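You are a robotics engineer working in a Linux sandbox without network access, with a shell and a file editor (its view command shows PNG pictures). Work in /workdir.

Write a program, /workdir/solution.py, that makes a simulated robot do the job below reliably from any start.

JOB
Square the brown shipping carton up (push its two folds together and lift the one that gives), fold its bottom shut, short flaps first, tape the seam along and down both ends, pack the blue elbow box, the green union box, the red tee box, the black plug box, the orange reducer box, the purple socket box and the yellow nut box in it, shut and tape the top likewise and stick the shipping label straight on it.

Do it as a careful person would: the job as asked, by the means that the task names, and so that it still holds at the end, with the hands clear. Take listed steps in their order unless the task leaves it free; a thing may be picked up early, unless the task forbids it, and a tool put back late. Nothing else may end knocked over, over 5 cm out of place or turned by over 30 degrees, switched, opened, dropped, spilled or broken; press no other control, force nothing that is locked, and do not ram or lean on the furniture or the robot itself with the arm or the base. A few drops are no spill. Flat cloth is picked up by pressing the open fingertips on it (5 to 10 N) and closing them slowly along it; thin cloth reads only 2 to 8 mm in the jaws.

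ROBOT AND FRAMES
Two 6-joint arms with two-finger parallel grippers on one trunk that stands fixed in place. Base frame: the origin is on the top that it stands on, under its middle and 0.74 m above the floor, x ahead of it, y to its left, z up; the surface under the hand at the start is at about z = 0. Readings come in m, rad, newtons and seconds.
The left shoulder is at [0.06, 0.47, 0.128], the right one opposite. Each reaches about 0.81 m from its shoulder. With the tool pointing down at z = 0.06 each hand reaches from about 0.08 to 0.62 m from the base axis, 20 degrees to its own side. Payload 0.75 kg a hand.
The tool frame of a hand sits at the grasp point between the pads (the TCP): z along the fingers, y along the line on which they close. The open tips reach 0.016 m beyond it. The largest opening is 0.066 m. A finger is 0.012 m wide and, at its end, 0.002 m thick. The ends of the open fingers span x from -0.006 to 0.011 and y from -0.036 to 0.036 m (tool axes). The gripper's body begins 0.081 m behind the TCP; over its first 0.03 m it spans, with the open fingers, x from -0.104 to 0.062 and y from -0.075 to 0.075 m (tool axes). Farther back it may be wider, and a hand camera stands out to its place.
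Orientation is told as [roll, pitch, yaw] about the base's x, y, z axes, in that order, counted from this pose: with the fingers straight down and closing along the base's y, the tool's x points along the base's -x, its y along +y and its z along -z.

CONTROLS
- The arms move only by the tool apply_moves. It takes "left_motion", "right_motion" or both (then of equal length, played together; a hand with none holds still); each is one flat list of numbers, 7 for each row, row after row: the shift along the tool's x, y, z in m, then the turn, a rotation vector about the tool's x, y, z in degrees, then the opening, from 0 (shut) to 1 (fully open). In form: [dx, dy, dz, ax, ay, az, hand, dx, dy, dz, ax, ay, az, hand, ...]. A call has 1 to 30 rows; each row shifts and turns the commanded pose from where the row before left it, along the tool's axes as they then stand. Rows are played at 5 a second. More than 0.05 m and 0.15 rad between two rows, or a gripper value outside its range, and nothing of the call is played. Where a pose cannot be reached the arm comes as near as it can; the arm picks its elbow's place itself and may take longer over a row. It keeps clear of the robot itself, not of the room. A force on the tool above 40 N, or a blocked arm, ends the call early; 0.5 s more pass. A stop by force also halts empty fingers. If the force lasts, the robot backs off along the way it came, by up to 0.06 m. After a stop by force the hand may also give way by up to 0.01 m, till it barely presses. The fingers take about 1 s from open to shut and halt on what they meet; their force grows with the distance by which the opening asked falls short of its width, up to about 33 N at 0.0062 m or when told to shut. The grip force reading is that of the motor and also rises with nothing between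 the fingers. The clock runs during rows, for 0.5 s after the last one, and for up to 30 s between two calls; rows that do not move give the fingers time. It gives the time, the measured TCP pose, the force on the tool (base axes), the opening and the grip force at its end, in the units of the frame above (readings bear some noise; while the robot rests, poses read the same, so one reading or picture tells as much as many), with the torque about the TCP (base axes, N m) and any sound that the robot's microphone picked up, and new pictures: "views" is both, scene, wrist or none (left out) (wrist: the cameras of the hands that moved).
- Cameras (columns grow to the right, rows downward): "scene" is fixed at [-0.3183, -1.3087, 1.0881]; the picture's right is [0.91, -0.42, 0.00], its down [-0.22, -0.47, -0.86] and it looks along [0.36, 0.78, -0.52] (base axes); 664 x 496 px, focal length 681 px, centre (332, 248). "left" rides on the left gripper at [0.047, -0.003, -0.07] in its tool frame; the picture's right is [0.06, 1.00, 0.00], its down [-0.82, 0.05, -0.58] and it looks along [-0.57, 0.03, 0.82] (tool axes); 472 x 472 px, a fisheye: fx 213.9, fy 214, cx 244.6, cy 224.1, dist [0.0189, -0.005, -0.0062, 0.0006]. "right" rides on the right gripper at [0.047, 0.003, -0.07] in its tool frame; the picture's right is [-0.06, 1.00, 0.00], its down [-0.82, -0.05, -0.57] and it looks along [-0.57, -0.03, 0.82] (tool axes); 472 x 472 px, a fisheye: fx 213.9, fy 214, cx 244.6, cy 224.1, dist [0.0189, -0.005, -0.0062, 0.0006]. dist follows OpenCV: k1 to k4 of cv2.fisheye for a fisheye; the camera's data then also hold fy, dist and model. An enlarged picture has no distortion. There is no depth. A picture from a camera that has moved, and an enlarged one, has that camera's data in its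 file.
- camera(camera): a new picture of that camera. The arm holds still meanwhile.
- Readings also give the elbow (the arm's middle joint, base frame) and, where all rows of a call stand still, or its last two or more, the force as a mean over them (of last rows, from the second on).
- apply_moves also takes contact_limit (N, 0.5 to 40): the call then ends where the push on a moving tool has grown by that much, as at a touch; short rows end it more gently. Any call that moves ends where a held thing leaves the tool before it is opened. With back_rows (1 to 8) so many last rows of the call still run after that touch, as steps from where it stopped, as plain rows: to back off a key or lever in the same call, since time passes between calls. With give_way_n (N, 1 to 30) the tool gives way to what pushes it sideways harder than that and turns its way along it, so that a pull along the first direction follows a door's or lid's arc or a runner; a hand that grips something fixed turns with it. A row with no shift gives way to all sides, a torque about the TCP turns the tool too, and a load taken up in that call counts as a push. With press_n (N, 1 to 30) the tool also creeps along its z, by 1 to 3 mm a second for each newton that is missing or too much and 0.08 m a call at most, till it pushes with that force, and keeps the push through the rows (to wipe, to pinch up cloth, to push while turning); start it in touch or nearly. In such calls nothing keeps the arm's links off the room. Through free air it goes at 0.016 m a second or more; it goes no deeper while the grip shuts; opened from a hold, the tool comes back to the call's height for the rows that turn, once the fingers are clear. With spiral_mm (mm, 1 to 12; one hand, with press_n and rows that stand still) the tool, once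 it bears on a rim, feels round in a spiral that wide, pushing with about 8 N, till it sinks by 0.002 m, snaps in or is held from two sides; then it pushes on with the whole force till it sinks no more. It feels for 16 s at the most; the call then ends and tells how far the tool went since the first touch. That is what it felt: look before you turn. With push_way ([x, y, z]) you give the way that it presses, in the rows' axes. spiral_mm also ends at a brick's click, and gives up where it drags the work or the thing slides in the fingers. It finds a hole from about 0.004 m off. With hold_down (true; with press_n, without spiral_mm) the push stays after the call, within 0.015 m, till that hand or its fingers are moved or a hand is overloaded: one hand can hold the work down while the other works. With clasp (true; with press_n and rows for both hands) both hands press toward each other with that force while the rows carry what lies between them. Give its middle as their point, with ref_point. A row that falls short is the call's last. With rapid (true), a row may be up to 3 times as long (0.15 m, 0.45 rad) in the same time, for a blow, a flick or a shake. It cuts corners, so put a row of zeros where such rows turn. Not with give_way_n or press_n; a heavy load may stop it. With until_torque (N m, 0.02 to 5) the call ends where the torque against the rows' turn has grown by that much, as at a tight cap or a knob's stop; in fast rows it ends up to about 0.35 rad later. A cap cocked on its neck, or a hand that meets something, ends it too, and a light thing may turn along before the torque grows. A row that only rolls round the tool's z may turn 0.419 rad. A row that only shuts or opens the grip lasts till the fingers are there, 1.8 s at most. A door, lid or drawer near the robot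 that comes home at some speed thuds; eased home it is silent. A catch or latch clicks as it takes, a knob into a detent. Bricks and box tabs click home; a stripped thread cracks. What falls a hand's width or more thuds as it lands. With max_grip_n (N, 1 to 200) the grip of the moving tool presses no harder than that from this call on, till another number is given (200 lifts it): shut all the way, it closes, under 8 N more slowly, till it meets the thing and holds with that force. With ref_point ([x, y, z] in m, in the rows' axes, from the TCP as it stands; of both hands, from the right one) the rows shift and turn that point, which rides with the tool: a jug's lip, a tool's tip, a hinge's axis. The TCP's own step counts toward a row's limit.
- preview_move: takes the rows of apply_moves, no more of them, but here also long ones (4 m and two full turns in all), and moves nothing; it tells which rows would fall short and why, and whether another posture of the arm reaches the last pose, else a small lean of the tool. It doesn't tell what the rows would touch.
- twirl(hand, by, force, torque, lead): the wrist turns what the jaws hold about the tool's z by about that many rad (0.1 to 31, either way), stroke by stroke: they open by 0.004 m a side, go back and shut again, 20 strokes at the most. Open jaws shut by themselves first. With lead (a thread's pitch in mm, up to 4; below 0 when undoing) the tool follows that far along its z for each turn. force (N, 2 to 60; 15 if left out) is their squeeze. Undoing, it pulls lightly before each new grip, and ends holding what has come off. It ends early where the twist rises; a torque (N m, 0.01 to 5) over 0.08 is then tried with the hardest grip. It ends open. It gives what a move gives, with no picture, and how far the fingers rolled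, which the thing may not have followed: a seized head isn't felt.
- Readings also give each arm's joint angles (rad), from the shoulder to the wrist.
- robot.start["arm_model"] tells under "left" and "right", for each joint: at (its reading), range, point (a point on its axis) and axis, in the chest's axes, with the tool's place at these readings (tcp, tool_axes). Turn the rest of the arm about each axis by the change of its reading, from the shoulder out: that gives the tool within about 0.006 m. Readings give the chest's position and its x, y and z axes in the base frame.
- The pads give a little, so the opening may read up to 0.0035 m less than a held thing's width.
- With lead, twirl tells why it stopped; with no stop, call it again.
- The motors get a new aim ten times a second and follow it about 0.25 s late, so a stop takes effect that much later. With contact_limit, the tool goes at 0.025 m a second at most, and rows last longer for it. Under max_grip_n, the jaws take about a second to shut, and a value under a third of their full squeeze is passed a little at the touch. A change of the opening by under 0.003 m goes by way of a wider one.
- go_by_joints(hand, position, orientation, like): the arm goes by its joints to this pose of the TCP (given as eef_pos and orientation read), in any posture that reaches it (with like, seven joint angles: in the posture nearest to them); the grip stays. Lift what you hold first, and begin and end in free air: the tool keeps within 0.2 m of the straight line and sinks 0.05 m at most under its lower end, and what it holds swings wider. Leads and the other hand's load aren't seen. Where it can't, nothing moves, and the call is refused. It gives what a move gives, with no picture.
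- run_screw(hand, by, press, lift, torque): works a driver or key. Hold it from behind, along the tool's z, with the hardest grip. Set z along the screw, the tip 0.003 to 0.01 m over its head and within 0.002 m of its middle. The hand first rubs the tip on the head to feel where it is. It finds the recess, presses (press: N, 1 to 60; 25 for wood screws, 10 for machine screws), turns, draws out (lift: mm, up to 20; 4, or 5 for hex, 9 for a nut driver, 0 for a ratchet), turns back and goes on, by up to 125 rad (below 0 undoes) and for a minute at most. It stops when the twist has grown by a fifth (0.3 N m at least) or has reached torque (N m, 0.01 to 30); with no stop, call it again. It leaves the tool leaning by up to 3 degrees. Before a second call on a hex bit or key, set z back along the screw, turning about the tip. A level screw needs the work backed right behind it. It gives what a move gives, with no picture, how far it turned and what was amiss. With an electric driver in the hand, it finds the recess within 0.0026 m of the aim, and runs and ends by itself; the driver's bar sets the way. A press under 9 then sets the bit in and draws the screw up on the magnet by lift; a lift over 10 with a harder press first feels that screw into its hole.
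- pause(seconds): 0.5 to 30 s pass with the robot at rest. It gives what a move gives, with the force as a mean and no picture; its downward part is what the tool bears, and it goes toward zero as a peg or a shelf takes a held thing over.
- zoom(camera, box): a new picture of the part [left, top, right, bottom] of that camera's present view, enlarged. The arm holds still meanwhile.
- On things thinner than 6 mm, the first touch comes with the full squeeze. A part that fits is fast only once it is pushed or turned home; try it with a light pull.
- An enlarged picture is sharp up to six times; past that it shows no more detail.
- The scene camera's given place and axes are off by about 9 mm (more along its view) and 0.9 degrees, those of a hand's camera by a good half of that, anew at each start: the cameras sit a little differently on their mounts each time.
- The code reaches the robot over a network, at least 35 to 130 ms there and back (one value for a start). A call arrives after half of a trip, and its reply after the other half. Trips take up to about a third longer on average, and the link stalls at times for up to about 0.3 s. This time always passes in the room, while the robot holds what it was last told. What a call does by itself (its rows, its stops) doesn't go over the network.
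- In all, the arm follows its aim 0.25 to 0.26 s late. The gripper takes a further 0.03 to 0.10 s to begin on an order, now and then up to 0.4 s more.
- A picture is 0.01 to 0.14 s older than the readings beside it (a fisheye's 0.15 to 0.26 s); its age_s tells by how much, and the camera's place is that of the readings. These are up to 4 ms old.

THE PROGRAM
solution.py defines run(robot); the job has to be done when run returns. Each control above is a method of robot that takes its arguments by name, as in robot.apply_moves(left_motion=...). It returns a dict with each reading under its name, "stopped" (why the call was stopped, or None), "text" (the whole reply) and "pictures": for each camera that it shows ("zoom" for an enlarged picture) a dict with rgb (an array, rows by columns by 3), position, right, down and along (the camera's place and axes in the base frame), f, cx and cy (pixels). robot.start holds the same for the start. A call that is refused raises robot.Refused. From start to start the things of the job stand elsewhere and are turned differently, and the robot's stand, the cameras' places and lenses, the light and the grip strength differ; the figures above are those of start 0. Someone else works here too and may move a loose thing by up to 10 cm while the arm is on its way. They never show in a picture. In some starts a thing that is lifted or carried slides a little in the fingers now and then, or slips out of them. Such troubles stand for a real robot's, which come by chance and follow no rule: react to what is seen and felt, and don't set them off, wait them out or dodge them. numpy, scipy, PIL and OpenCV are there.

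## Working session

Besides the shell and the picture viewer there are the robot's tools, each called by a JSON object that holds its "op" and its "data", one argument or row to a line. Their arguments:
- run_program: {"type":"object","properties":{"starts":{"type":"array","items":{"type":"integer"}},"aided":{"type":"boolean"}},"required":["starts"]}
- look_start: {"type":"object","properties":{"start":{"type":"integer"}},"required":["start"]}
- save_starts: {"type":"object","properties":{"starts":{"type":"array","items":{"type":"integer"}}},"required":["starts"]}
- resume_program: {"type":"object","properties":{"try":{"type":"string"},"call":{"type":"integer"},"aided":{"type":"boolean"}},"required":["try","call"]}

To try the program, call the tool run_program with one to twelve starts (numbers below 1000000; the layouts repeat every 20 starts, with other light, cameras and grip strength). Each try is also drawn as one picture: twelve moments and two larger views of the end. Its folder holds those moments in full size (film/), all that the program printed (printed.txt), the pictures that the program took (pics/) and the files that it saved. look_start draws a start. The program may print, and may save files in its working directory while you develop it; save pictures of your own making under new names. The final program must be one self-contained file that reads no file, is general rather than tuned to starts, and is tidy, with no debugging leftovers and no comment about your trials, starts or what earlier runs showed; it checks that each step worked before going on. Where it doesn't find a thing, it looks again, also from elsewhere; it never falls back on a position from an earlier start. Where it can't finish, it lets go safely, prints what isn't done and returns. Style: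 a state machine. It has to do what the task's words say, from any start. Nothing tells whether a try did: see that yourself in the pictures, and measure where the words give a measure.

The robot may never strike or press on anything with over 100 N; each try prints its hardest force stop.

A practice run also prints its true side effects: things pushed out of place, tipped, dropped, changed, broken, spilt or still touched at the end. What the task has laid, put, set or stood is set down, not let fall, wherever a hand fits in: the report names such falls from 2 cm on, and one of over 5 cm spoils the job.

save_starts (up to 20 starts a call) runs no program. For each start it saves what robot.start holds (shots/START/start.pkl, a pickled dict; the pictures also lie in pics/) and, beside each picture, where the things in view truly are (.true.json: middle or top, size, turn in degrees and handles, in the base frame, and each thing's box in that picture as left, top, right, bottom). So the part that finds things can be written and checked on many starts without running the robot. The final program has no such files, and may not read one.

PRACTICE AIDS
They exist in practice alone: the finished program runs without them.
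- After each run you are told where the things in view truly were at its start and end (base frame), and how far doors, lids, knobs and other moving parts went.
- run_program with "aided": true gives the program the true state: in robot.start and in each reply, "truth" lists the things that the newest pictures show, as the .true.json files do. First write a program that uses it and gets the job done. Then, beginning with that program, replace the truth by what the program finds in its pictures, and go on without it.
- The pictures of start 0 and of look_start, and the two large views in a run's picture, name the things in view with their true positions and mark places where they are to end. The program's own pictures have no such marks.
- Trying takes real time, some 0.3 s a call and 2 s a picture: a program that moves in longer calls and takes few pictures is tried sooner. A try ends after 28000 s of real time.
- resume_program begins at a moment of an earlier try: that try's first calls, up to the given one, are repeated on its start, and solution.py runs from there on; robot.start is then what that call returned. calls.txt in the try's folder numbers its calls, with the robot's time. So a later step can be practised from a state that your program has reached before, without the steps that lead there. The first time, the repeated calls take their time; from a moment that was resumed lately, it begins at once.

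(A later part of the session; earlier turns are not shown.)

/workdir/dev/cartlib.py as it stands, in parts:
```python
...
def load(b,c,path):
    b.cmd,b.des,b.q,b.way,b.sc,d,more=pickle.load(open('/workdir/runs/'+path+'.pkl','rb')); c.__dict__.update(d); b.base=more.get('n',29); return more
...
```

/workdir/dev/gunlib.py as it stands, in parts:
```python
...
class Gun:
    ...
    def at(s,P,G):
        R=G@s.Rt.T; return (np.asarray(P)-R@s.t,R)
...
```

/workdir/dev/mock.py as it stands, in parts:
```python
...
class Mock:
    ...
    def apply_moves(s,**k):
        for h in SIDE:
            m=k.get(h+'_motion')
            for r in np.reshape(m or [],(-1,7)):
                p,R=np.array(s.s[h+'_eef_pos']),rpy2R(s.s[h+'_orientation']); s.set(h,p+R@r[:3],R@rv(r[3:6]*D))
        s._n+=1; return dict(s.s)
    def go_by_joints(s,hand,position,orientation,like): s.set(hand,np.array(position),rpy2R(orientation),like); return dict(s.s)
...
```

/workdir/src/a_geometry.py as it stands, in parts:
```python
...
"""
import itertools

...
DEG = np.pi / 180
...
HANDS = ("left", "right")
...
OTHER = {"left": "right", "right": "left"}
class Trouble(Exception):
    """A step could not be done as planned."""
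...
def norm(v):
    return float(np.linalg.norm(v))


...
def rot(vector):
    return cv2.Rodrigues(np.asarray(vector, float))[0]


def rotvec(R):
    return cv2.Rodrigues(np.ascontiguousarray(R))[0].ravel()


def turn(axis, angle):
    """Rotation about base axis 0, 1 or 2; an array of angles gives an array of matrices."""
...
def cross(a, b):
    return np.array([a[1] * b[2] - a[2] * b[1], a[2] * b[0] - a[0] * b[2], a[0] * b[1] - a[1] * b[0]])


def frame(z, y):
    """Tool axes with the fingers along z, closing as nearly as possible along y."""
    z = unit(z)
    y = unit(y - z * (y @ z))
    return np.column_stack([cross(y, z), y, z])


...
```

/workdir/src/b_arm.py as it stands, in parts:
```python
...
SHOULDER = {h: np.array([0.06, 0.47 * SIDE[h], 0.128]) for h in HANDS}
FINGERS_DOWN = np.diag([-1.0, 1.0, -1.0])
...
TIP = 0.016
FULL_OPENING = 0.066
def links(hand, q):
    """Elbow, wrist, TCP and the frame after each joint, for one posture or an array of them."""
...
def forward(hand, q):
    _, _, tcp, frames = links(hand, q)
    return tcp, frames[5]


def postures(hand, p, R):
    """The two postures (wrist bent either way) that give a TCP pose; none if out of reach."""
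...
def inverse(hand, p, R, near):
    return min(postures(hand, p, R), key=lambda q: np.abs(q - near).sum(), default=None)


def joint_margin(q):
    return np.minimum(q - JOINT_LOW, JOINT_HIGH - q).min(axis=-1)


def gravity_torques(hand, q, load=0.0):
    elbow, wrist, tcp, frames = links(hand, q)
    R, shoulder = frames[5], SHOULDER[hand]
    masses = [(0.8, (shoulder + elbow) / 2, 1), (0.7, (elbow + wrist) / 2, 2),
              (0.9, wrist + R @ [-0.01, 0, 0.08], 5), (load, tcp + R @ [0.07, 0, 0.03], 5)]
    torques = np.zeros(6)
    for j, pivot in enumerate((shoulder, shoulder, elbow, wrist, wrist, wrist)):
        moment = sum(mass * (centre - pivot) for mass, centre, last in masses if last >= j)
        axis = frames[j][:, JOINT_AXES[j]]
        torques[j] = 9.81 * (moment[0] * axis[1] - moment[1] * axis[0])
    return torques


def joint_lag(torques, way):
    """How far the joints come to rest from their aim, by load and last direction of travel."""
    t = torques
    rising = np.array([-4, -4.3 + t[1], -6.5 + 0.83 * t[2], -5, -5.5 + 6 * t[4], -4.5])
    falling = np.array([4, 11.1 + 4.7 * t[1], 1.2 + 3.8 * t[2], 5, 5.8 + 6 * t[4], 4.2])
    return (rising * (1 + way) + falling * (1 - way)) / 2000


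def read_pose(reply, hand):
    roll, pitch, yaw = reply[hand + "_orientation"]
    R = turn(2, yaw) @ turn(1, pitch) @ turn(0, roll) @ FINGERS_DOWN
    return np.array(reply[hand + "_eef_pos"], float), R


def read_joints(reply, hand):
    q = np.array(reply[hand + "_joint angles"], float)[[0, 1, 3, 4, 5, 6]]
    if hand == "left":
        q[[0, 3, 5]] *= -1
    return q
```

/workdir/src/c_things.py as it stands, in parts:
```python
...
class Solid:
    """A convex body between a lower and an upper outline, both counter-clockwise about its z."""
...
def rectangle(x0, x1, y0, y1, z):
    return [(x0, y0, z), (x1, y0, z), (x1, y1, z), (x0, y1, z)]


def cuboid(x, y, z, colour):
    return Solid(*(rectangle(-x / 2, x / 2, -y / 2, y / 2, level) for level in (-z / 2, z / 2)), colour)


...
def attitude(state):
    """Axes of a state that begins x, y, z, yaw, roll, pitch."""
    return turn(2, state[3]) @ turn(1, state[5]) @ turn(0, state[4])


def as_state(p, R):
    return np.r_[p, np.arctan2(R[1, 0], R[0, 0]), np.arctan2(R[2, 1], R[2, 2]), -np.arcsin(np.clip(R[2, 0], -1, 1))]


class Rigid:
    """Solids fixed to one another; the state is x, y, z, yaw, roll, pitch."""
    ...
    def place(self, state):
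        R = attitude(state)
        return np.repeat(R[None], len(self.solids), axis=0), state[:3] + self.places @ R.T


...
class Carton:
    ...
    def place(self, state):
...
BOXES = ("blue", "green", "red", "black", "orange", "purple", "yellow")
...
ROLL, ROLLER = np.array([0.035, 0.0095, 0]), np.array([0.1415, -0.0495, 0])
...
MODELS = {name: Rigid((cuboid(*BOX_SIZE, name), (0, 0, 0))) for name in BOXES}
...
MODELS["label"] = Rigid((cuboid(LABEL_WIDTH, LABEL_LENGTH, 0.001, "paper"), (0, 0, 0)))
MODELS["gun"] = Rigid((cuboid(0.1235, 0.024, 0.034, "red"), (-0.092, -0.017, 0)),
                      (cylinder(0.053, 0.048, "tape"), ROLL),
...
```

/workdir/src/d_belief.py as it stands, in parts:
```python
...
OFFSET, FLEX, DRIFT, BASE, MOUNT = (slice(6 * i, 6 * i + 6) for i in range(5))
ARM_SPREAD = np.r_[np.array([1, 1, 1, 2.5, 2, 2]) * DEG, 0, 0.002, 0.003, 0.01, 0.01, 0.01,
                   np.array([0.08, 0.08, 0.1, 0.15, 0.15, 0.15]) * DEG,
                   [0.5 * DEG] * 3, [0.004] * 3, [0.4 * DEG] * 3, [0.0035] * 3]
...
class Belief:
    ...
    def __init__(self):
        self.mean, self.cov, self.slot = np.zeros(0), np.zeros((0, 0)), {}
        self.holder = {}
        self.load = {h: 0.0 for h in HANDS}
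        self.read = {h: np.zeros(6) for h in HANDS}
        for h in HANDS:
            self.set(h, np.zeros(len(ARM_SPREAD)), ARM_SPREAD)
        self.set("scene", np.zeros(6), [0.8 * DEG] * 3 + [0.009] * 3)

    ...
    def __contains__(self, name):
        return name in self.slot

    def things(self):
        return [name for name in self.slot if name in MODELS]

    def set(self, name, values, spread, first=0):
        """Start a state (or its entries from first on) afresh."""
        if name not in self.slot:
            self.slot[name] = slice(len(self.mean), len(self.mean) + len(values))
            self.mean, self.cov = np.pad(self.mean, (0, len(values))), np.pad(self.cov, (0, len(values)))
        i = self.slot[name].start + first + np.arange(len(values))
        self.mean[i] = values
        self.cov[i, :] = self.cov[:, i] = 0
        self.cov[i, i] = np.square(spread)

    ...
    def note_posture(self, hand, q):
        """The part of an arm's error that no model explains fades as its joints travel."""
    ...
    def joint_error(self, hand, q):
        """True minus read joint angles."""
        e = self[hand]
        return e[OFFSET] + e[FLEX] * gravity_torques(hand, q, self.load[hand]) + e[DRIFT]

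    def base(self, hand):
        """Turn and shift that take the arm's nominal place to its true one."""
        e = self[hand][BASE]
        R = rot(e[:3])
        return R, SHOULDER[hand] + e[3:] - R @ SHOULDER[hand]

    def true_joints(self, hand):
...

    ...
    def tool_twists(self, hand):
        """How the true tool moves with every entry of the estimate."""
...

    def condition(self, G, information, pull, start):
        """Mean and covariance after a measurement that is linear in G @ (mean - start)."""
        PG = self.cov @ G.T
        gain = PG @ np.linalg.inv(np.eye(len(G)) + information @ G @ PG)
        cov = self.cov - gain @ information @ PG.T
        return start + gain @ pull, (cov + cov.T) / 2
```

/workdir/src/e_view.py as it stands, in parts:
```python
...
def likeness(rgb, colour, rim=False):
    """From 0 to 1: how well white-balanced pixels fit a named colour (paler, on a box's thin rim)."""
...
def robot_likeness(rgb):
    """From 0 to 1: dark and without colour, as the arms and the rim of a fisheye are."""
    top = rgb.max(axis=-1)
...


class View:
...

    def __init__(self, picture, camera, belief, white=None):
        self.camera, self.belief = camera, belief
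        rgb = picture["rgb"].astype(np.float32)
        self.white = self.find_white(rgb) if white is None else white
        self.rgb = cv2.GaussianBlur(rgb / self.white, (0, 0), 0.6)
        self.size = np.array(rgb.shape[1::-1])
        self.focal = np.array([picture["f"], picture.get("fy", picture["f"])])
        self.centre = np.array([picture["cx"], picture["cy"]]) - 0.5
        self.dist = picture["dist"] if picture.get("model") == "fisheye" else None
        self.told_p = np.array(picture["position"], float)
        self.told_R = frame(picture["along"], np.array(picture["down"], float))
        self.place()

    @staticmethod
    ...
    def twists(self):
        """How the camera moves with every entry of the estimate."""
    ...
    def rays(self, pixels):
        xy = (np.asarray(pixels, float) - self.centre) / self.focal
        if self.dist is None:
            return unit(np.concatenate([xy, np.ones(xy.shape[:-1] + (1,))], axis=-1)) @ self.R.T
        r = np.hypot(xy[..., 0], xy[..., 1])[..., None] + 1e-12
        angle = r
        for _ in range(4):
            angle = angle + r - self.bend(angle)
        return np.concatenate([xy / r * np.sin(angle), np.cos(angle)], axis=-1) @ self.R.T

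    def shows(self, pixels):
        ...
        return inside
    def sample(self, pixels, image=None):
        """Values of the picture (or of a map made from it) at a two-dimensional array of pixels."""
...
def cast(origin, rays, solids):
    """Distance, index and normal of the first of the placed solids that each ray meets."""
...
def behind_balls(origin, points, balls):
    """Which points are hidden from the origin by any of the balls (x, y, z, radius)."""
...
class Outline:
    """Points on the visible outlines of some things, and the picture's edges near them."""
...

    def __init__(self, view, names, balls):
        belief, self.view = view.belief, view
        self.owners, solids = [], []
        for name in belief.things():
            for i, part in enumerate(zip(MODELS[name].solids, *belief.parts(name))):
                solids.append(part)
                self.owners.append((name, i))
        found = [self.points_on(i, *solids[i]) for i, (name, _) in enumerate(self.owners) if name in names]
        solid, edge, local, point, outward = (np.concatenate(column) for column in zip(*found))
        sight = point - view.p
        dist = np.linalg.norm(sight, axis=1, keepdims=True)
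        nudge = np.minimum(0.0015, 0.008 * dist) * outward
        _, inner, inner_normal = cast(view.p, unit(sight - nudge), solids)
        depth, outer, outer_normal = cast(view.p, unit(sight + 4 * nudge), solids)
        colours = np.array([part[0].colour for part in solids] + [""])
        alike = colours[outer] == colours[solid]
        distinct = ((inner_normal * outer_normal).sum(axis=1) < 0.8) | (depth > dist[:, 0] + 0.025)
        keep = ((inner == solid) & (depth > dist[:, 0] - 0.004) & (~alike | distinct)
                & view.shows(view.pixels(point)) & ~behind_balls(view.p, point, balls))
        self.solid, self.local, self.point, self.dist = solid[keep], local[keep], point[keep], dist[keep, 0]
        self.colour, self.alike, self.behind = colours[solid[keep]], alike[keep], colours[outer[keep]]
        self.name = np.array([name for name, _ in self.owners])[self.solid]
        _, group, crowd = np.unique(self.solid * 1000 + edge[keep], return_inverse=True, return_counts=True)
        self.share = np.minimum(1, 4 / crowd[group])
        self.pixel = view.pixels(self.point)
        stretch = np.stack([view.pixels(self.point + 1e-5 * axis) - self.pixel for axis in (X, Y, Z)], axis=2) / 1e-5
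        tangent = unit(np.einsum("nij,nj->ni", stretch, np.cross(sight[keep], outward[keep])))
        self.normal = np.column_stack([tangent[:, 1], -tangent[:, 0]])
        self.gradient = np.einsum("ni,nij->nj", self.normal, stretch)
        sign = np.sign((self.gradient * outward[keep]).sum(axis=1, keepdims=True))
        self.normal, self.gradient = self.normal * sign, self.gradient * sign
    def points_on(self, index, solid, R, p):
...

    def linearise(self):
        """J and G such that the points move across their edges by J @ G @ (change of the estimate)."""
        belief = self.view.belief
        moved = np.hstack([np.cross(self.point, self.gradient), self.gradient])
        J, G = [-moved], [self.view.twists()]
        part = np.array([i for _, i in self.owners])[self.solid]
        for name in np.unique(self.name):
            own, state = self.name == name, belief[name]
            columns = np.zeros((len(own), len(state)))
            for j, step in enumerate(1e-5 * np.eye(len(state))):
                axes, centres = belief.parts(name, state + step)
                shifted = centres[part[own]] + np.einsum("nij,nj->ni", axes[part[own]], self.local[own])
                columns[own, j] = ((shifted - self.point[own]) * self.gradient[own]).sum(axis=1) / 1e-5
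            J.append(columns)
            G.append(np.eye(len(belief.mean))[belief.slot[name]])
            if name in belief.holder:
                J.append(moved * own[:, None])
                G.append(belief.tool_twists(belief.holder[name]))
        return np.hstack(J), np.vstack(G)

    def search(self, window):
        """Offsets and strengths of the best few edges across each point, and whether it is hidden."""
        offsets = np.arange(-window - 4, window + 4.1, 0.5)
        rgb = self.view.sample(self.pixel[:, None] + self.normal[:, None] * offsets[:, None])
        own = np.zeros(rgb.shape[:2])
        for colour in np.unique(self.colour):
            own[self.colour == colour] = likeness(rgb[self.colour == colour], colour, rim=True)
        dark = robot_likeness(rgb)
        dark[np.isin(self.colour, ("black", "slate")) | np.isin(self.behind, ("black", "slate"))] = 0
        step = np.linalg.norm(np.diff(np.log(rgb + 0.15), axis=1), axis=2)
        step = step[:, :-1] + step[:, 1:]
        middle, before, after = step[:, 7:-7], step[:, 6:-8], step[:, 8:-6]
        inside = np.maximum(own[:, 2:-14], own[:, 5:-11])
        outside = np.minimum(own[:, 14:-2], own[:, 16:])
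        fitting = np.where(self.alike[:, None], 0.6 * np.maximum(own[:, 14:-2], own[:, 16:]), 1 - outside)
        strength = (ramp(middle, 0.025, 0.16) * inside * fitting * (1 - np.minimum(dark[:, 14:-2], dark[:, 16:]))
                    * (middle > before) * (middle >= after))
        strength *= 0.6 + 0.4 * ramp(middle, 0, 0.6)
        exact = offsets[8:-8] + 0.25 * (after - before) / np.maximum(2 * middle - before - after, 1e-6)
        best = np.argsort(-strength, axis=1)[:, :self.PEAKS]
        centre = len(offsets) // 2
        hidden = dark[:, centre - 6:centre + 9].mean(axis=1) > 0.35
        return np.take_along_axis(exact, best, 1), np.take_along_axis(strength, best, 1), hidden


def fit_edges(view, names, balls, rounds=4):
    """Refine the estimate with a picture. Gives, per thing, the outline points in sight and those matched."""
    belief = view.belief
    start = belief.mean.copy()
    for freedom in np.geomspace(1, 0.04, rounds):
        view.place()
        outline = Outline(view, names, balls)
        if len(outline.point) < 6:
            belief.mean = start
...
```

View /workdir/tmp/m1.png

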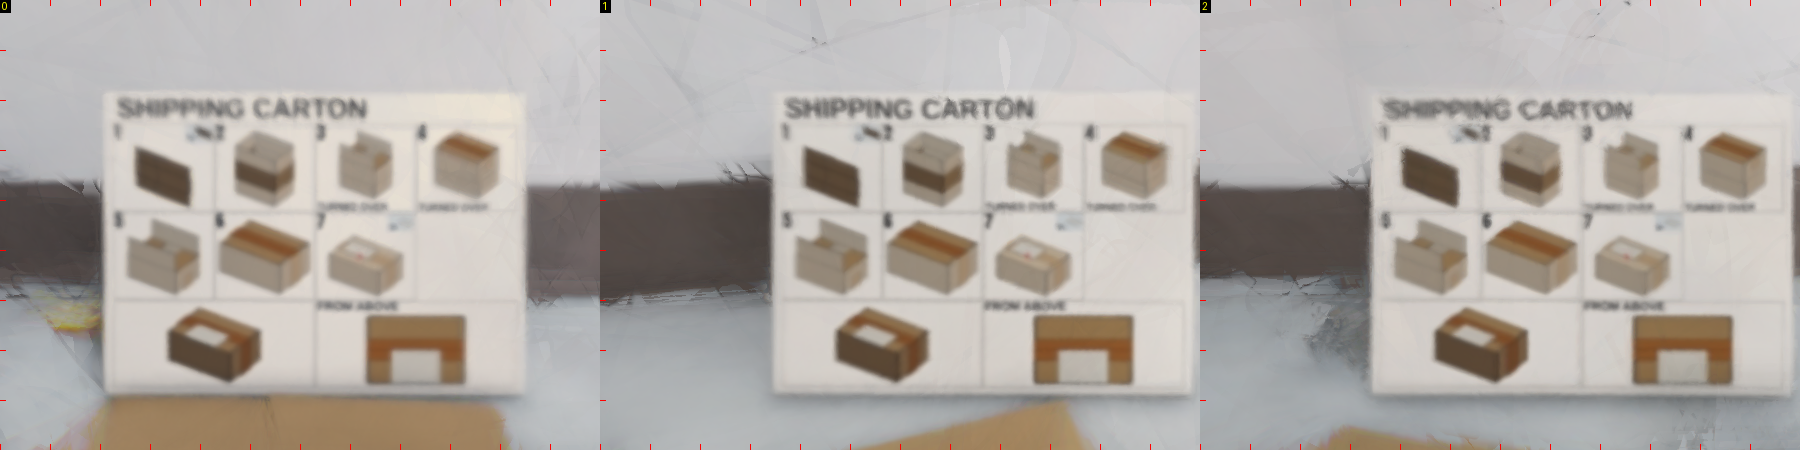

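```bash
cd /workdir && python3 - <<'E'
s=open('src/b_arm.py').read()
s=s.replace("tcp + R @ [0.07, 0, 0.03]","tcp + R @ [0.07, 0, -0.03]")
s=s.replace('''def read_pose(''','''FINGER_BALLS = np.array([[0.004, 0.002, 0.010, 0.006], [0.004, 0.007, -0.008, 0.011],
                         [0.004, 0.015, -0.032, 0.018], [0.004, 0.021, -0.06, 0.023]])
BODY_BALLS = np.array([[0, 0.055, -0.1, 0.021], [0, -0.055, -0.1, 0.021], [0, 0.02, -0.104, 0.025],
                       [0, -0.02, -0.104, 0.025], [0.044, 0, -0.088, 0.019], [-0.045, 0, -0.11, 0.027],
                       [-0.079, 0, -0.108, 0.026], [0, 0, -0.148, 0.037]])
UPPER_BALLS, ARM_BALLS, FINGERTIPS = 3, 9, slice(9, 13)


def arm_balls(hand, q, opening, carried=()):
    """Balls (x, y, z, radius) that cover an arm, its hand and what it holds, for an array of postures."""
    elbow, wrist, tcp, frames = links(hand, np.atleast_2d(q))
    near = FINGER_BALLS + [0, opening / 2, 0, 0]
    own = np.vstack([np.stack([near, near * [1, -1, 1, 1]], axis=1).reshape(-1, 4), BODY_BALLS, *carried])
    centres = [SHOULDER[hand] + t * frames[1][..., 2] for t in (0.09, 0.16, 0.23)]
    centres += [elbow - 0.035 * frames[1][..., 0]] + [elbow + t * (wrist - elbow) for t in np.linspace(0.12, 1, 5)]
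    centres = np.concatenate([np.stack(centres, axis=1), tcp[:, None] + own[:, :3] @ frames[5].transpose(0, 2, 1)], axis=1)
    radii = np.r_[0.03, 0.028, 0.028, 0.05, 0.04, 0.033, 0.033, 0.036, 0.04, own[:, 3]]
    return np.concatenate([centres, np.broadcast_to(radii[:, None], centres.shape[:2] + (1,))], axis=2)


def ball_gaps(a, b):
    """Least gap between two sets of balls, per posture."""
    gaps = np.linalg.norm(a[:, :, None, :3] - b[:, None, :, :3], axis=3) - a[:, :, None, 3] - b[:, None, :, 3]
    return gaps.min(axis=(1, 2))


def read_pose(''')
open('src/b_arm.py','w').write(s)

s=open('src/c_things.py').read()
s=s.replace('''def cuboid(x, y, z, colour):
    return Solid(*(rectangle(-x / 2, x / 2, -y / 2, y / 2, level) for level in (-z / 2, z / 2)), colour)''','''def cuboid(x, y, z, colour, drawn=True):
    solid = Solid(*(rectangle(-x / 2, x / 2, -y / 2, y / 2, level) for level in (-z / 2, z / 2)), colour)
    solid.drawn[:] = drawn
    return solid''')
s=s.replace('''MODELS["gun"] =''','''MODELS["leaflet"] = Rigid((cuboid(0.1, 0.42, 0.302, "", False), (0.05, 0, 0.156)),
                          (cuboid(0.001, 0.099, 0.067, "card"), (-0.001, -0.1025, 0.0505)),
                          (cuboid(0.001, 0.08, 0.045, "card", False), (-0.001, 0.1, 0.055)),
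                          (cuboid(0.001, 0.05, 0.035, "card", False), (-0.001, 0.151, 0.224)))
MODELS["gun"] =''')
s+='''def fixture(centre, size, lean=0.0):
    return cuboid(*size, ""), turn(1, lean), np.array(centre, float)


POLE = [fixture((-0.082, 0, 0.36), (0.042, 0.042, 0.68), -0.273), fixture((0, 0, 0.045), (0.09, 0.09, 0.09))]
ARM_BASE = {h: [fixture(SHOULDER[h] - 0.043 * Z, (0.1, 0.1, 0.17)), fixture(SHOULDER[h] - 0.11 * Z, (0.19, 0.19, 0.036)),
                fixture(SHOULDER[h] - [0.14, 0, 0.088], (0.14, 0.11, 0.08))] for h in HANDS}
FIXTURES = POLE + ARM_BASE["left"] + ARM_BASE["right"]


'''
open('src/c_things.py','w').write(s)

s=open('src/d_belief.py').read()
a=s.index('    def condition(')
s=s[:a]+'''    def solids(self, names):
        return [part for name in names for part in zip(MODELS[name].solids, *self.parts(name))]

    def snapshot(self):
        return self.mean.copy(), self.cov.copy()

    def restore(self, snapshot):
        self.mean, self.cov = snapshot[0].copy(), snapshot[1].copy()


'''
s=s.replace('''        for h in HANDS:
            self.set(h, np.zeros(len(ARM_SPREAD)), ARM_SPREAD)
''','''        self.absent = set()
        for h in HANDS:
            self.set(h, np.zeros(len(ARM_SPREAD)), ARM_SPREAD)
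            self.set(h + " fingers", [FULL_OPENING], [0.0003])
            self.holder[h + " fingers"] = h
''').replace("if name in MODELS]","if name in MODELS and name not in self.absent]").replace("        return name in self.slot\n","        return name in self.slot and name not in self.absent\n").replace('''        i = self.slot[name].start + first + np.arange(len(values))
        self.mean[i] = values''','''        self.absent.discard(name)
        i = self.slot[name].start + first + np.arange(len(values))
        self.mean[i] = values''')
open('src/d_belief.py','w').write(s)

s=open('src/e_view.py').read()
s=s.replace('''        self.told_R = frame(picture["along"], np.array(picture["down"], float))
        self.place()''','''        self.told_R = frame(picture["along"], np.array(picture["down"], float))
        self.balls = balls
        self.place()''').replace("def __init__(self, picture, camera, belief, white=None):","def __init__(self, picture, camera, belief, balls, white=None):")
s=s.replace('''        angle = r
        for _ in range(4):''','''        angle = np.minimum(r, 1.4)
        for _ in range(3):''').replace("angle = angle + r - self.bend(angle)","angle = np.minimum(angle + r - self.bend(angle), 1.5)")
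s=s.replace('''    def __init__(self, view, names, balls):
        belief, self.view = view.belief, view
        self.owners, solids = [], []
        for name in belief.things():
            for i, part in enumerate(zip(MODELS[name].solids, *belief.parts(name))):
                solids.append(part)
                self.owners.append((name, i))
        found = [self.points_on(i, *solids[i]) for i, (name, _) in enumerate(self.owners) if name in names]
''','''    def __init__(self, view, names, only=None):
        belief, self.view = view.belief, view
        self.owners = [(name, i) for name in belief.things() for i in range(len(MODELS[name].solids))]
        solids = belief.solids(belief.things()) + FIXTURES
        found = [self.points_on(k, *solids[k]) for k, (name, i) in enumerate(self.owners)
                 if name in names and only in (None, i)]
''').replace("~behind_balls(view.p, point, balls)","~behind_balls(view.p, point, view.balls)")
s=s.replace('''        self.name = np.array([name for name, _ in self.owners])[self.solid]
''','''        self.name, self.part = (np.array(column)[self.solid] for column in zip(*self.owners))
''')
s=s.replace("alike = colours[outer] == colours[solid]","alike = (colours[outer] == colours[solid]) & (outer >= 0)")
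a=s.index('    def linearise'); b=s.index('    def search')
s=s[:a]+'''    def jacobian(self):
        """How far the points move across their edges with every entry of the estimate."""
        belief = self.view.belief
        moved = np.hstack([np.cross(self.point, self.gradient), self.gradient])
        J = -moved @ self.view.twists()
        for name in np.unique(self.name):
            own, state = self.name == name, belief[name]
            for j, step in enumerate(1e-5 * np.eye(len(state)), belief.slot[name].start):
                axes, centres = belief.parts(name, state + step)
                shifted = centres[self.part[own]] + np.einsum("nij,nj->ni", axes[self.part[own]], self.local[own])
                J[own, j] = ((shifted - self.point[own]) * self.gradient[own]).sum(axis=1) / 1e-5
            if name in belief.holder:
                J[own] += moved[own] @ belief.tool_twists(belief.holder[name])
        return J

'''+s[b:]
a=s.index('def fit_edges')
s=s[:a]+'''class Match:
    """Which outline points of a fit could be seen, and which of them met an edge in the picture."""

    def __init__(self, name=(), part=(), counted=(), matched=()):
        self.name, self.part = np.array(name, str), np.array(part, int)
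        self.counted, self.matched = np.array(counted, bool), np.array(matched, bool)

    def tally(self, name, part=None):
        own = (self.name == name) & (self.part == (self.part if part is None else part))
        return int(self.counted[own].sum()), int(self.matched[own].sum())

    def confirms(self, name, part=None, least=10):
        seen, matched = self.tally(name, part)
        return matched >= least and matched >= 0.6 * seen

    def denies(self, name, part=None):
        seen, matched = self.tally(name, part)
        return seen >= 8 and matched < 0.45 * seen


def fit_edges(views, names, rounds=4):
    """Refine the estimate with pictures (one per camera at the most) by the outlines of some things."""
    belief = views[0].belief
    start = belief.mean.copy()
    for freedom in np.geomspace(1, 0.05, rounds):
        for view in views:
            view.place()
        outlines = [o for o in (Outline(view, names) for view in views) if len(o.point)]
        if not outlines:
            belief.mean = start
            return Match()
        name, part, share, alike = (np.concatenate([getattr(o, k) for o in outlines])
                                    for k in ("name", "part", "share", "alike"))
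        grain = np.concatenate([np.hypot(0.45, 0.0008 * o.view.focal[0] / o.dist) for o in outlines])
        J = np.vstack([o.jacobian() for o in outlines])
        used = np.flatnonzero(J.any(axis=0))
        J, prior = J[:, used], belief.cov[np.ix_(used, used)]
        doubt = np.minimum(freedom * np.sqrt(((J @ prior) * J).sum(axis=1)), 22)
        window = int(np.clip(2.5 * doubt.max(), 6, 50))
        offsets, strength, hidden = (np.concatenate(column) for column in zip(*(o.search(window) for o in outlines)))
        so_far, shift = J @ (belief.mean - start)[used], np.zeros(len(J))
        for cooling in (1, 1, 0.7, 0.5, 0.35, 0.25):
            width = np.hypot(1.3 * grain, cooling * doubt)[:, None]
            vote = strength * np.exp(-0.5 * ((offsets - shift[:, None]) / width) ** 2)
            total = vote.sum(axis=1) + 1e-9
            target = (vote * offsets).sum(axis=1) / total
            weight = total / (total + 0.12) * share / (grain ** 2 + (0.4 * cooling * doubt) ** 2)
            information = (J.T * weight) @ J
            spread = np.eye(len(used)) + information @ prior
            pull = np.linalg.solve(spread, J.T @ (weight * (target + so_far)))
            shift = J @ (prior @ pull) - so_far
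        belief.mean = start + belief.cov[:, used] @ pull
    cov = belief.cov - belief.cov[:, used] @ np.linalg.solve(spread, information) @ belief.cov[used]
    belief.cov = (cov + cov.T) / 2
    for view in views:
        view.place()
    matched = ((strength > 0.15) & (np.abs(offsets - shift[:, None]) < 1 + 1.5 * grain[:, None])).any(axis=1)
    match = Match(name, part, matched | (~hidden & ~alike), matched)
    match.outlines = outlines
    return match


class ColourMap:
    """Where a picture speaks for (+1) or against (-1) a thing, and where it cannot tell (0)."""

    CELL = 4

    def __init__(self, view, name):
        self.view, self.name, belief = view, name, view.belief
        self.grid = np.stack(np.meshgrid(*(np.arange(1.5, n, self.CELL) for n in view.size)), axis=-1)
        self.rays = view.rays(self.grid.reshape(-1, 2))
        others = belief.solids([n for n in belief.things() if n != name]) + FIXTURES
        self.depth = cast(view.p, self.rays, others)[0]
        self.depth[behind_balls(view.p, view.p + 2 * self.rays, view.balls) | ~view.shows(self.grid).ravel()] = 0
        self.to_bench = np.where(self.rays[:, 2] < -0.02, -view.p[2] / np.minimum(self.rays[:, 2], -0.02), 9)
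        self.free = (self.depth > self.to_bench - 0.03).reshape(self.grid.shape[:2])
        self.maps = {}

    def enlarge(self, cells):
        return cv2.resize(cells.astype(np.float32), None, fx=self.CELL, fy=self.CELL)[:self.view.size[1], :self.view.size[0]]

    def __getitem__(self, colour):
        if colour not in self.maps:
            rgb = self.view.rgb
            like = likeness(rgb, colour)
            if colour in ("black", "slate"):
                like *= self.enlarge(cv2.erode(self.free.astype(np.uint8), np.ones((3, 3), np.uint8)))
            if self.name in BOXES:
                like = self.filled(like)
            known = np.maximum(like, 1 - robot_likeness(rgb)) * self.enlarge(self.depth.reshape(self.free.shape) > 0)
            self.maps[colour] = cv2.GaussianBlur((2 * like - 1) * known, (0, 0), 1.0)
        return self.maps[colour]

    @staticmethod
    def filled(like):
        """A box's colour, spread over the white labels that it surrounds."""
        mask = cv2.morphologyEx((like > 0.4).astype(np.uint8), cv2.MORPH_CLOSE, np.ones((7, 7), np.uint8))
        for contour in cv2.findContours(mask, cv2.RETR_EXTERNAL, cv2.CHAIN_APPROX_SIMPLE)[0]:
            cv2.fillConvexPoly(mask, cv2.convexHull(contour), 1)
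        return mask.astype(np.float32)

    def patches(self, colour, height):
        """Place at a height, and area, of the free patches of a colour on the bench."""
        mask = (self.view.sample(self.grid, self[colour]) > 0.2) & self.free
        count, _, stats, centres = cv2.connectedComponentsWithStats(mask.astype(np.uint8))
        rays = self.view.rays(centres[1:] * self.CELL + 1.5)
        reach = (height - self.view.p[2]) / np.minimum(rays[:, 2], -1e-3)
        areas = stats[1:, cv2.CC_STAT_AREA] * (self.CELL * reach / self.view.focal[0]) ** 2
        return [(p, area) for p, area in zip(self.view.p + reach[:, None] * rays, areas)
                if -0.05 < p[0] < 0.68 and abs(p[1]) < 0.62]

    def scores(self, state, shifts, turns):
        """Mean support for the thing at a state moved by each turn and shift, and the area that this rests on."""
        view = self.view
        solids = list(zip(MODELS[self.name].solids, *view.belief.parts(self.name, state)))
        depth, index, _ = cast(view.p, self.rays, solids)
        colours = np.array([part[0].colour for part in solids] + [""])[index]
        seen = np.flatnonzero((depth < self.depth) & ~np.isin(colours, ("", "paper")))
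        total = np.zeros((len(turns), len(shifts)))
        if not len(seen):
            return total, 0.0
        area = ((self.CELL * depth[seen] / view.focal[0]) ** 2).sum()
        seen = seen[np.linspace(0, len(seen) - 1, min(len(seen), 220)).astype(int)]
        local = view.p + depth[seen, None] * self.rays[seen] - state[:3]
        for colour in np.unique(colours[seen]):
            points = (local[colours[seen] == colour] @ turn(2, turns).transpose(0, 2, 1))[:, None] + shifts[:, None]
            pixels = view.pixels(points.reshape(total.size, -1, 3) + state[:3])
            total += view.sample(pixels, self[colour]).sum(axis=1).reshape(total.shape)
        return total / len(seen), area


def best_by_colour(maps, guesses, reach, swing):
    """The state near any of the guesses that the colours support best, and that support (up to one)."""
    def improve(state, reach, swing, count):
        steps = np.linspace(-reach, reach, count)
        shifts = np.array([(x, y, 0) for x in steps for y in steps])
        turns = np.linspace(-swing, swing, 5 if swing else 1)
        scores, areas = zip(*(m.scores(state, shifts, turns) for m in maps))
        total = sum(score * area for score, area in zip(scores, areas))
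        i, j = np.unravel_index(total.argmax(), total.shape)
        state = state.copy()
        state[:3] += shifts[j]
        state[3] += turns[i]
        return total[i, j], sum(areas), state

    tried = [improve(np.array(guess, float), reach, swing, int(np.clip(reach / 0.007, 3, 6)) * 2 + 1) for guess in guesses]
    total, area, state = max(tried, key=lambda result: result[0])
    for _ in range(2):
        reach, swing = reach / 3, swing / 2.5
        total, area, state = improve(state, reach, swing, 7)
    return state, total / (area + 1e-9), area


'''
open('src/e_view.py','w').write(s)
E
cat > src/f_arms.py <<'E'
# ---------------------------------------------------------------- moving the arms

Pose = collections.namedtuple("Pose", "p R opening", defaults=(None, None, None))
TIP_AT = np.array([0.003, 0, TIP])


def tip_pose(point, R, opening=None):
    """The pose that brings the middle of the fingertips to a point."""
    return Pose(point - R @ TIP_AT, R, opening)


def between(a, b, t):
    return Pose(a.p + t * (b.p - a.p), a.R @ rot(t * rotvec(a.R.T @ b.R)), b.opening)


def steps_between(a, b, step, angle):
    return max(1, int(np.ceil(max(norm(b.p - a.p) / step, norm(rotvec(a.R.T @ b.R)) / angle) - 1e-6)))


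def joint_leg(a, b, step):
    """Postures from a to b; where the wrist straightens, it alone moves, since its roll is not defined there."""
    corners = [a, b]
    if a[4] * b[4] < 0:
        straight, bend = a + (b - a) * a[4] / (a[4] - b[4]), np.eye(6)[4] * np.sign(a[4])
        corners = [a, straight + min(0.2, abs(a[4])) * bend, straight - min(0.2, abs(b[4])) * bend, b]
    parts = [np.linspace(u, v, int(np.abs((v - u) * [2, 2, 1.7, 0.9, 1, 0.7]).max() / step) + 2)[1:]
             for u, v in zip(corners, corners[1:])]
    return np.vstack(parts)


class Room:
    """What one arm has to keep clear of."""

    def __init__(self, arms, hand, ignore=(), opening=None, other=True, extra=()):
        belief, self.hand = arms.belief, hand
        self.opening = arms.opening[hand] if opening is None else opening
        self.carried, self.base = arms.carried(hand), belief.base(hand)
        names = [n for n in belief.things() if n not in belief.holder and n not in ignore]
        solids = ARM_BASE[hand] + ARM_BASE[OTHER[hand]] + POLE + belief.solids(names) + arms.keep_out + list(extra)
        self.halves = np.array([solid.half for solid, _, _ in solids])
        self.axes = np.hstack([R for _, R, _ in solids])
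        self.origins = np.concatenate([p @ R for _, R, p in solids])
        self.walls = arms.walls
        self.other = arms.balls(OTHER[hand])[None] if other else None

    def balls(self, q):
        balls = arm_balls(self.hand, q, self.opening, self.carried)
        balls[..., :3] = balls[..., :3] @ self.base[0].T + self.base[1]
        return balls

    def gaps(self, q, on_bench=False):
        """The least free space round the arm in each of an array of true postures."""
        balls = self.balls(q)
        centres, radii = balls[..., :3], balls[..., 3]
        outside = np.abs(centres @ self.axes - self.origins).reshape(*radii.shape, -1, 3) - self.halves
        gaps = np.linalg.norm(np.maximum(outside, 0), axis=3) + np.minimum(outside.max(axis=3), 0) - radii[..., None]
        gaps[:, :UPPER_BALLS, :len(ARM_BASE[self.hand])] = 1
        gaps[:, :, :2 * len(ARM_BASE[self.hand]) + len(POLE)] -= 0.008
        above = centres[..., 2] - radii
        if on_bench:
            above[:, ARM_BALLS:ARM_BALLS + 6] = above[:, ARM_BALLS + 8 + len(BODY_BALLS):] = 1
        least = [gaps.min(axis=(1, 2)), above.min(axis=1),
                 ((self.walls - centres[..., :2]).min(axis=2) - radii).min(axis=1),
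                 ball_gaps(balls[:, :ARM_BALLS - 2], balls[:, ARM_BALLS:])]
        if self.other is not None:
            least.append(ball_gaps(balls, self.other))
        return np.min(least, axis=0)

    def route(self, start, goal, rng):
        """Corners of a clear path in joint space (a two-sided random tree, then shortened), or None."""
        end_gaps = self.gaps(np.array([start, goal]))

        def clear(a, b):
            q = joint_leg(a, b, 0.07)
            needed = np.minimum.reduce([np.full(len(q), 0.022)] + [
                gap - 0.002 + 0.03 * np.abs(q - end).max(axis=1) for end, gap in zip((start, goal), end_gaps)])
            return all((self.gaps(q[k::3]) >= needed[k::3]).all() for k in range(min(3, len(q))))

        def branch(tree, k):
            return (branch(tree, tree[k][1]) if k else []) + [tree[k][0]]

        def nearest(tree, q):
            return int(np.argmin([np.abs(node - q).sum() for node, _ in tree]))

        if clear(start, goal):
            return [start, goal]
        trees = [[(start, 0)], [(goal, 0)]]
        for k in range(700):
            tree, far = trees[k % 2], trees[1 - k % 2]
            aim = start + (goal - start) * rng.random() + rng.normal(size=6) * [0.5, 0.4, 0.4, 0.7, 0.7, 0.9] * (0.6 + k / 250)
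            parent = nearest(tree, aim)
            stride = aim - tree[parent][0]
            q = tree[parent][0] + stride * min(1, rng.choice([0.25, 0.6, 1.5]) / np.abs(stride).max())
            if joint_margin(q) < 0.08 or q[2] < 0.35 or abs(q[4]) < 0.2 or not clear(tree[parent][0], q):
                continue
            tree.append((q, parent))
            joint = nearest(far, q)
            if clear(q, far[joint][0]):
                path = branch(tree, len(tree) - 1) + branch(far, joint)[::-1]
                return self.shorten(path[::-1] if k % 2 else path, clear)
        return None

    @staticmethod
    def shorten(path, clear):
        short, i = [path[0]], 0
        while i < len(path) - 1:
            i = next(j for j in range(len(path) - 1, i, -1) if j == i + 1 or clear(path[i], path[j]))
            short.append(path[i])
        for _ in range(2):
            for i in range(1, len(short) - 1):
                q = (2 * short[i] + short[i - 1] + short[i + 1]) / 4
                if abs(q[4]) > 0.2 and clear(short[i - 1], q) and clear(q, short[i + 1]):
                    short[i] = q
        return short


Choice = collections.namedtuple("Choice", "score start postures option")


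class Arms:
    """Moves the true hands: the reading errors and the joints' lag are allowed for."""

    def __init__(self, robot, belief):
        self.robot, self.belief, self.reply = robot, belief, robot.start
        self.rng = np.random.default_rng(0)
        self.walls, self.keep_out = np.array([0.65, 0.6]), []
        self.opening = {h: min(FULL_OPENING, self.reply[h + "_width"]) for h in HANDS}
        self.command, self.aim, self.way, self.adrift = {}, {}, {}, set()
        self.heard = ""
        self.take(self.reply)
        for h in HANDS:
            self.start_from_reading(h)

    def take(self, reply):
        self.reply = {k: v for k, v in reply.items() if k != "pictures"}
        self.heard += reply.get("text") or ""
        for h in HANDS:
            joints = read_joints(reply, h)
            exact = inverse(h, *read_pose(reply, h), joints)
            self.belief.note_posture(h, joints if exact is None or np.abs(exact - joints).max() > 0.02 else exact)
            self.belief.set(h + " fingers", [max(0, reply[h + "_width"])], [0.0003])

    def start_from_reading(self, hand):
        self.command[hand] = read_pose(self.reply, hand)
        self.aim[hand], self.way[hand] = self.belief.read[hand].copy(), np.zeros(6)
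        self.adrift.add(hand)

    def width(self, hand):
        return self.reply[hand + "_width"]

    def posture(self, hand):
        """The true posture that an arm aims at."""
        return self.aim[hand] + self.belief.joint_error(hand, self.aim[hand])

    def pose_of(self, hand, q):
        p, R = forward(hand, q)
        base_R, base_p = self.belief.base(hand)
        return Pose(base_R @ p + base_p, base_R @ R, self.opening[hand])

    def pose(self, hand):
        return self.pose_of(hand, self.posture(hand))

    def held_back(self, hand):
        """Where the TCP is less where it aims: a few millimetres in free air, more against something."""
        return forward(hand, self.belief.read[hand])[0] - forward(hand, self.aim[hand])[0]

    def postures_for(self, hand, pose):
        base_R, base_p = self.belief.base(hand)
        return postures(hand, (pose.p - base_p) @ base_R, base_R.T @ pose.R)

    def solve(self, hand, pose, near):
        q = min(self.postures_for(hand, pose), key=lambda q: np.abs(q - near).sum(), default=None)
        return None if q is None or np.abs(q - near).max() > 1.6 else q

    def carried(self, hand):
        """Balls round what a hand holds, in its tool frame."""
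        balls = []
        for name, holder in self.belief.holder.items():
            if holder == hand and name in CARRIED_BALLS:
                state, own = self.belief[name], CARRIED_BALLS[name]
                balls.append(np.column_stack([state[:3] + own[:, :3] @ attitude(state).T, own[:, 3]]))
        return balls

    def balls(self, hand):
        balls = arm_balls(hand, self.belief.true_joints(hand), self.width(hand), self.carried(hand))[0]
        base_R, base_p = self.belief.base(hand)
        balls[:, :3] = balls[:, :3] @ base_R.T + base_p
        return balls

    def limit_margin(self, hand, q):
        """Room to the joints' limits and to a stretched elbow, for true postures."""
        q = np.atleast_2d(q) - self.belief[hand][OFFSET]
        return min(joint_margin(q).min(), q[:, 2].min() - 0.3)

    def rate(self, hand, options, room):
        """All usable ways to play one of the options (cost, poses, ...), the best first."""
        choices, here = [], self.posture(hand)
        for option in options:
            cost, poses = option[:2]
            for start in self.postures_for(hand, poses[0]):
                path = [start]
                for pose in poses[1:]:
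                    path.append(self.solve(hand, pose, path[-1]))
                    if path[-1] is None:
                        break
                else:
                    path = np.array(path)
                    margin = min(self.limit_margin(hand, path), np.abs(path[:, 4]).min() - 0.06)
                    gap = room.gaps(path, on_bench=True).min() if margin > 0.03 else -1
                    if gap > 0.001:
                        score = min(margin / 0.2, gap / 0.02, 1) - cost - 0.01 * np.abs(start - here).sum()
                        choices.append(Choice(score, start, path, option))
        return sorted(choices, key=lambda choice: -choice.score)

    def choose(self, hand, options, ignore=(), other=True):
        options = list(options)
        opening = max((pose.opening or 0) for pose in options[0][1])
        choices = self.rate(hand, options, Room(self, hand, ignore, opening, other))
        if not choices:
            raise Trouble(f"the {hand} arm has no way to do this")
        return choices[0]

    def choose_both(self, options, ignore=()):
        """The best pair of choices with which the two hands stay apart."""
        rooms, choices = {}, {}
        for h in HANDS:
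            rooms[h] = Room(self, h, ignore, max((pose.opening or 0) for pose in options[h][0][1]), other=False)
            choices[h] = self.rate(h, options[h], rooms[h])[:10]
        pairs = []
        for pair in itertools.product(*choices.values()):
            count = max(len(c.postures) for c in pair)
            gap = ball_gaps(*(rooms[h].balls(c.postures[np.minimum(np.arange(count), len(c.postures) - 1)])
                              for h, c in zip(HANDS, pair))).min()
            if gap > 0:
                scores = [c.score for c in pair]
                pairs.append((min(scores) + 0.3 * max(scores) + 0.6 * min(1, gap / 0.015), pair))
        if not pairs:
            raise Trouble("the arms have no way to do this together")
        return dict(zip(HANDS, max(pairs, key=lambda scored: scored[0])[1]))

    def play(self, plans, **options):
        """Run rows of (true posture, opening) for one or both hands. Tells whether they ran to their end."""
        count = max(len(plan) for plan in plans.values())
        rows, ways = [], {h: self.way[h] for h in plans}
        last = {h: (Pose(*self.command[h]), self.aim[h]) for h in plans}
        for k in range(count):
            row = {}
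            for h, plan in plans.items():
                q, opening = plan[min(k, len(plan) - 1)]
                aim = q - self.belief.joint_error(h, q - self.belief[h][OFFSET])
                ways[h] = np.clip(ways[h] + (aim - last[h][1]) / 0.002, -1, 1)
                lag = joint_lag(gravity_torques(h, aim, self.belief.load[h]), ways[h])
                row[h] = Pose(*forward(h, aim - lag), opening), aim, ways[h]
            parts = max(steps_between(last[h][0], row[h][0], 0.047, 0.145) for h in plans)
            rows += [{h: (between(last[h][0], row[h][0], i / parts), *row[h][1:]) for h in plans}
                     for i in range(1, parts + 1)]
            last = row
        for first in range(0, len(rows), 30):
            motions = {h + "_motion": [] for h in plans}
            for row in rows[first:first + 30]:
                for h, (pose, self.aim[h], self.way[h]) in row.items():
                    p, R = self.command[h]
                    numbers = np.r_[(pose.p - p) @ R, rotvec(R.T @ pose.R) / DEG, np.clip(pose.opening / FULL_OPENING, 0, 1)]
                    motions[h + "_motion"] += np.round(numbers, 7).tolist()
                    self.command[h], self.opening[h] = pose[:2], pose.opening
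            self.take(self.robot.apply_moves(views="none", **motions, **options))
            astray = [h for h in plans if norm(self.held_back(h)) > 0.06
                      or np.abs(self.belief.read[h] - self.aim[h]).max() > 0.6]
            if self.reply["stopped"] or astray:
                for h in plans:
                    self.start_from_reading(h)
                return False
        return True

    def follow(self, step=0.02, must=True, **paths):
        """Move on straight lines through true poses; both hands' lists are played stage by stage together."""
        now = {h: self.pose(h) for h in paths}
        near = {h: self.posture(h) for h in paths}
        plans = {h: [] for h in paths}
        for stage in itertools.zip_longest(*paths.values(), fillvalue=Pose()):
            goals = {h: Pose(*(old if new is None else new for old, new in zip(now[h], pose)))
                     for h, pose in zip(paths, stage)}
            count = max(steps_between(now[h], goals[h], step, 0.04 + 3.5 * step) for h in paths)
            for h in paths:
                for i in range(1, count + 1):
                    pose = between(now[h], goals[h], i / count)
                    near[h] = self.solve(h, pose, near[h])
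                    if near[h] is None or joint_margin(near[h] - self.belief[h][OFFSET]) < 0.012:
                        raise Trouble(f"the {h} arm cannot follow the path")
                    plans[h].append((near[h], pose.opening))
            now = goals
        done = self.play(plans)
        if must and not done:
            raise Trouble("a move was stopped: " + str(self.reply["stopped"]))
        return done

    def grip(self, **openings):
        self.play({h: [(self.posture(h), opening)] * 2 for h, opening in openings.items()})

    def pause(self, seconds):
        self.take(self.robot.pause(seconds=seconds))

    def regain(self, hand):
        """After a stop the robot's own aim is not known exactly; this sets it anew."""
        q = self.aim[hand]
        p, R = forward(hand, q - joint_lag(gravity_torques(hand, q, self.belief.load[hand]), np.zeros(6)))
        state = as_state(p, R @ FINGERS_DOWN)
        like = np.insert(q * ([-1, 1, 1, -1, 1, -1] if hand == "left" else 1), 2, 0)
        try:
            self.take(self.robot.go_by_joints(hand=hand, position=p.tolist(), orientation=state[[4, 5, 3]].tolist(),
                                              like=like.tolist()))
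        except self.robot.Refused:
            return
        self.command[hand] = p, R
        self.adrift.discard(hand)
        if self.reply["stopped"]:
            self.start_from_reading(hand)

    def rows_along(self, hand, path, pace):
        dense = np.vstack([path[:1]] + [joint_leg(a, b, 0.02) for a, b in zip(path, path[1:])])
        elbow, _, tcp, frames = links(hand, dense)
        turned = np.linalg.norm(np.diff(frames[5], axis=0), axis=(1, 2)) / np.sqrt(2)
        effort = np.max([np.linalg.norm(np.diff(tcp, axis=0), axis=1) / 0.04, turned / 0.135,
                         np.abs(np.diff(dense, axis=0)).max(axis=1) / 0.19], axis=0) / pace
        clock = np.r_[0, np.cumsum(effort)]
        count = int(clock[-1]) + 2
        speed = np.minimum(1, np.minimum(np.arange(count), np.arange(count)[::-1]) * 0.6 + 0.5)
        times = np.cumsum(speed) / speed.sum() * clock[-1]
        return np.column_stack([np.interp(times, clock, column) for column in dense.T])

    def travel(self, pace=1.0, ignore=(), **goals):
        """Bring one or both arms to true postures by planned paths that touch nothing."""
        for attempt in range(3):
            for h in goals:
                if h in self.adrift and Room(self, h, ignore).gaps(self.posture(h))[0] > 0.012:
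                    self.regain(h)
            plans = self.plan(goals, pace, ignore)
            if all(self.play({h: [(q, self.opening[h]) for q in rows] for h, rows in plan.items()}) for plan in plans):
                short = [h for h in goals if norm(self.held_back(h)) > 0.012 + 0.03 * self.belief.load[h]]
                if not short:
                    return
                for h in short:
                    self.start_from_reading(h)
        raise Trouble("an arm did not arrive")

    def plan(self, goals, pace, ignore):
        """Rows for the arms in turn, or for both at once where they stay well apart."""
        for order in itertools.permutations(goals):
            plans, rooms = {}, {}
            for h in order:
                rooms[h] = Room(self, h, ignore)
                if plans:
                    rooms[h].other = rooms[OTHER[h]].balls(goals[OTHER[h]])
                path = rooms[h].route(self.posture(h), goals[h], self.rng)
                if path is None:
                    break
                plans[h] = self.rows_along(h, np.array(path), pace)
            else:
                if len(plans) == 2:
                    k = np.arange(max(len(rows) for rows in plans.values()))
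                    gaps = ball_gaps(*(rooms[h].balls(plans[h][np.minimum(k, len(plans[h]) - 1)]) for h in HANDS))
                    if gaps.min() >= min(0.04, gaps[0], gaps[-1]):
                        return [plans]
                return [{h: plans[h]} for h in order]
        raise Trouble("no clear path")


E
sed -i 's/^import itertools/import collections\nimport itertools/' src/a_geometry.py
python3 - <<'E'
s=open('/workdir/src/c_things.py').read()
s=s.replace('''def fixture(''','''CARRIED_BALLS = {name: np.array([[-0.013, 0, 0, 0.029], [0.013, 0, 0, 0.029]]) for name in BOXES}
CARRIED_BALLS["label"] = np.array([[0, y, 0, 0.04] for y in (-0.025, 0.025)])
CARRIED_BALLS["gun"] = np.array([[-0.138, -0.017, 0, 0.02], [-0.1, -0.017, 0, 0.02], [*ROLL, 0.057],
                                 [0.1, -0.025, 0, 0.028], *([*ROLLER[:2], z, 0.013] for z in (-0.016, 0.016))])


def fixture(''')
open('/workdir/src/c_things.py','w').write(s)
E
grep -n -i -B1 -A3 "short\|reach" runs/054_start4/printed.txt | head -20; tail -3 runs/054_start4/calls.txt
```

```text
141 276.5 s camera
142 276.6 s zoom
143 276.7 s camera
```

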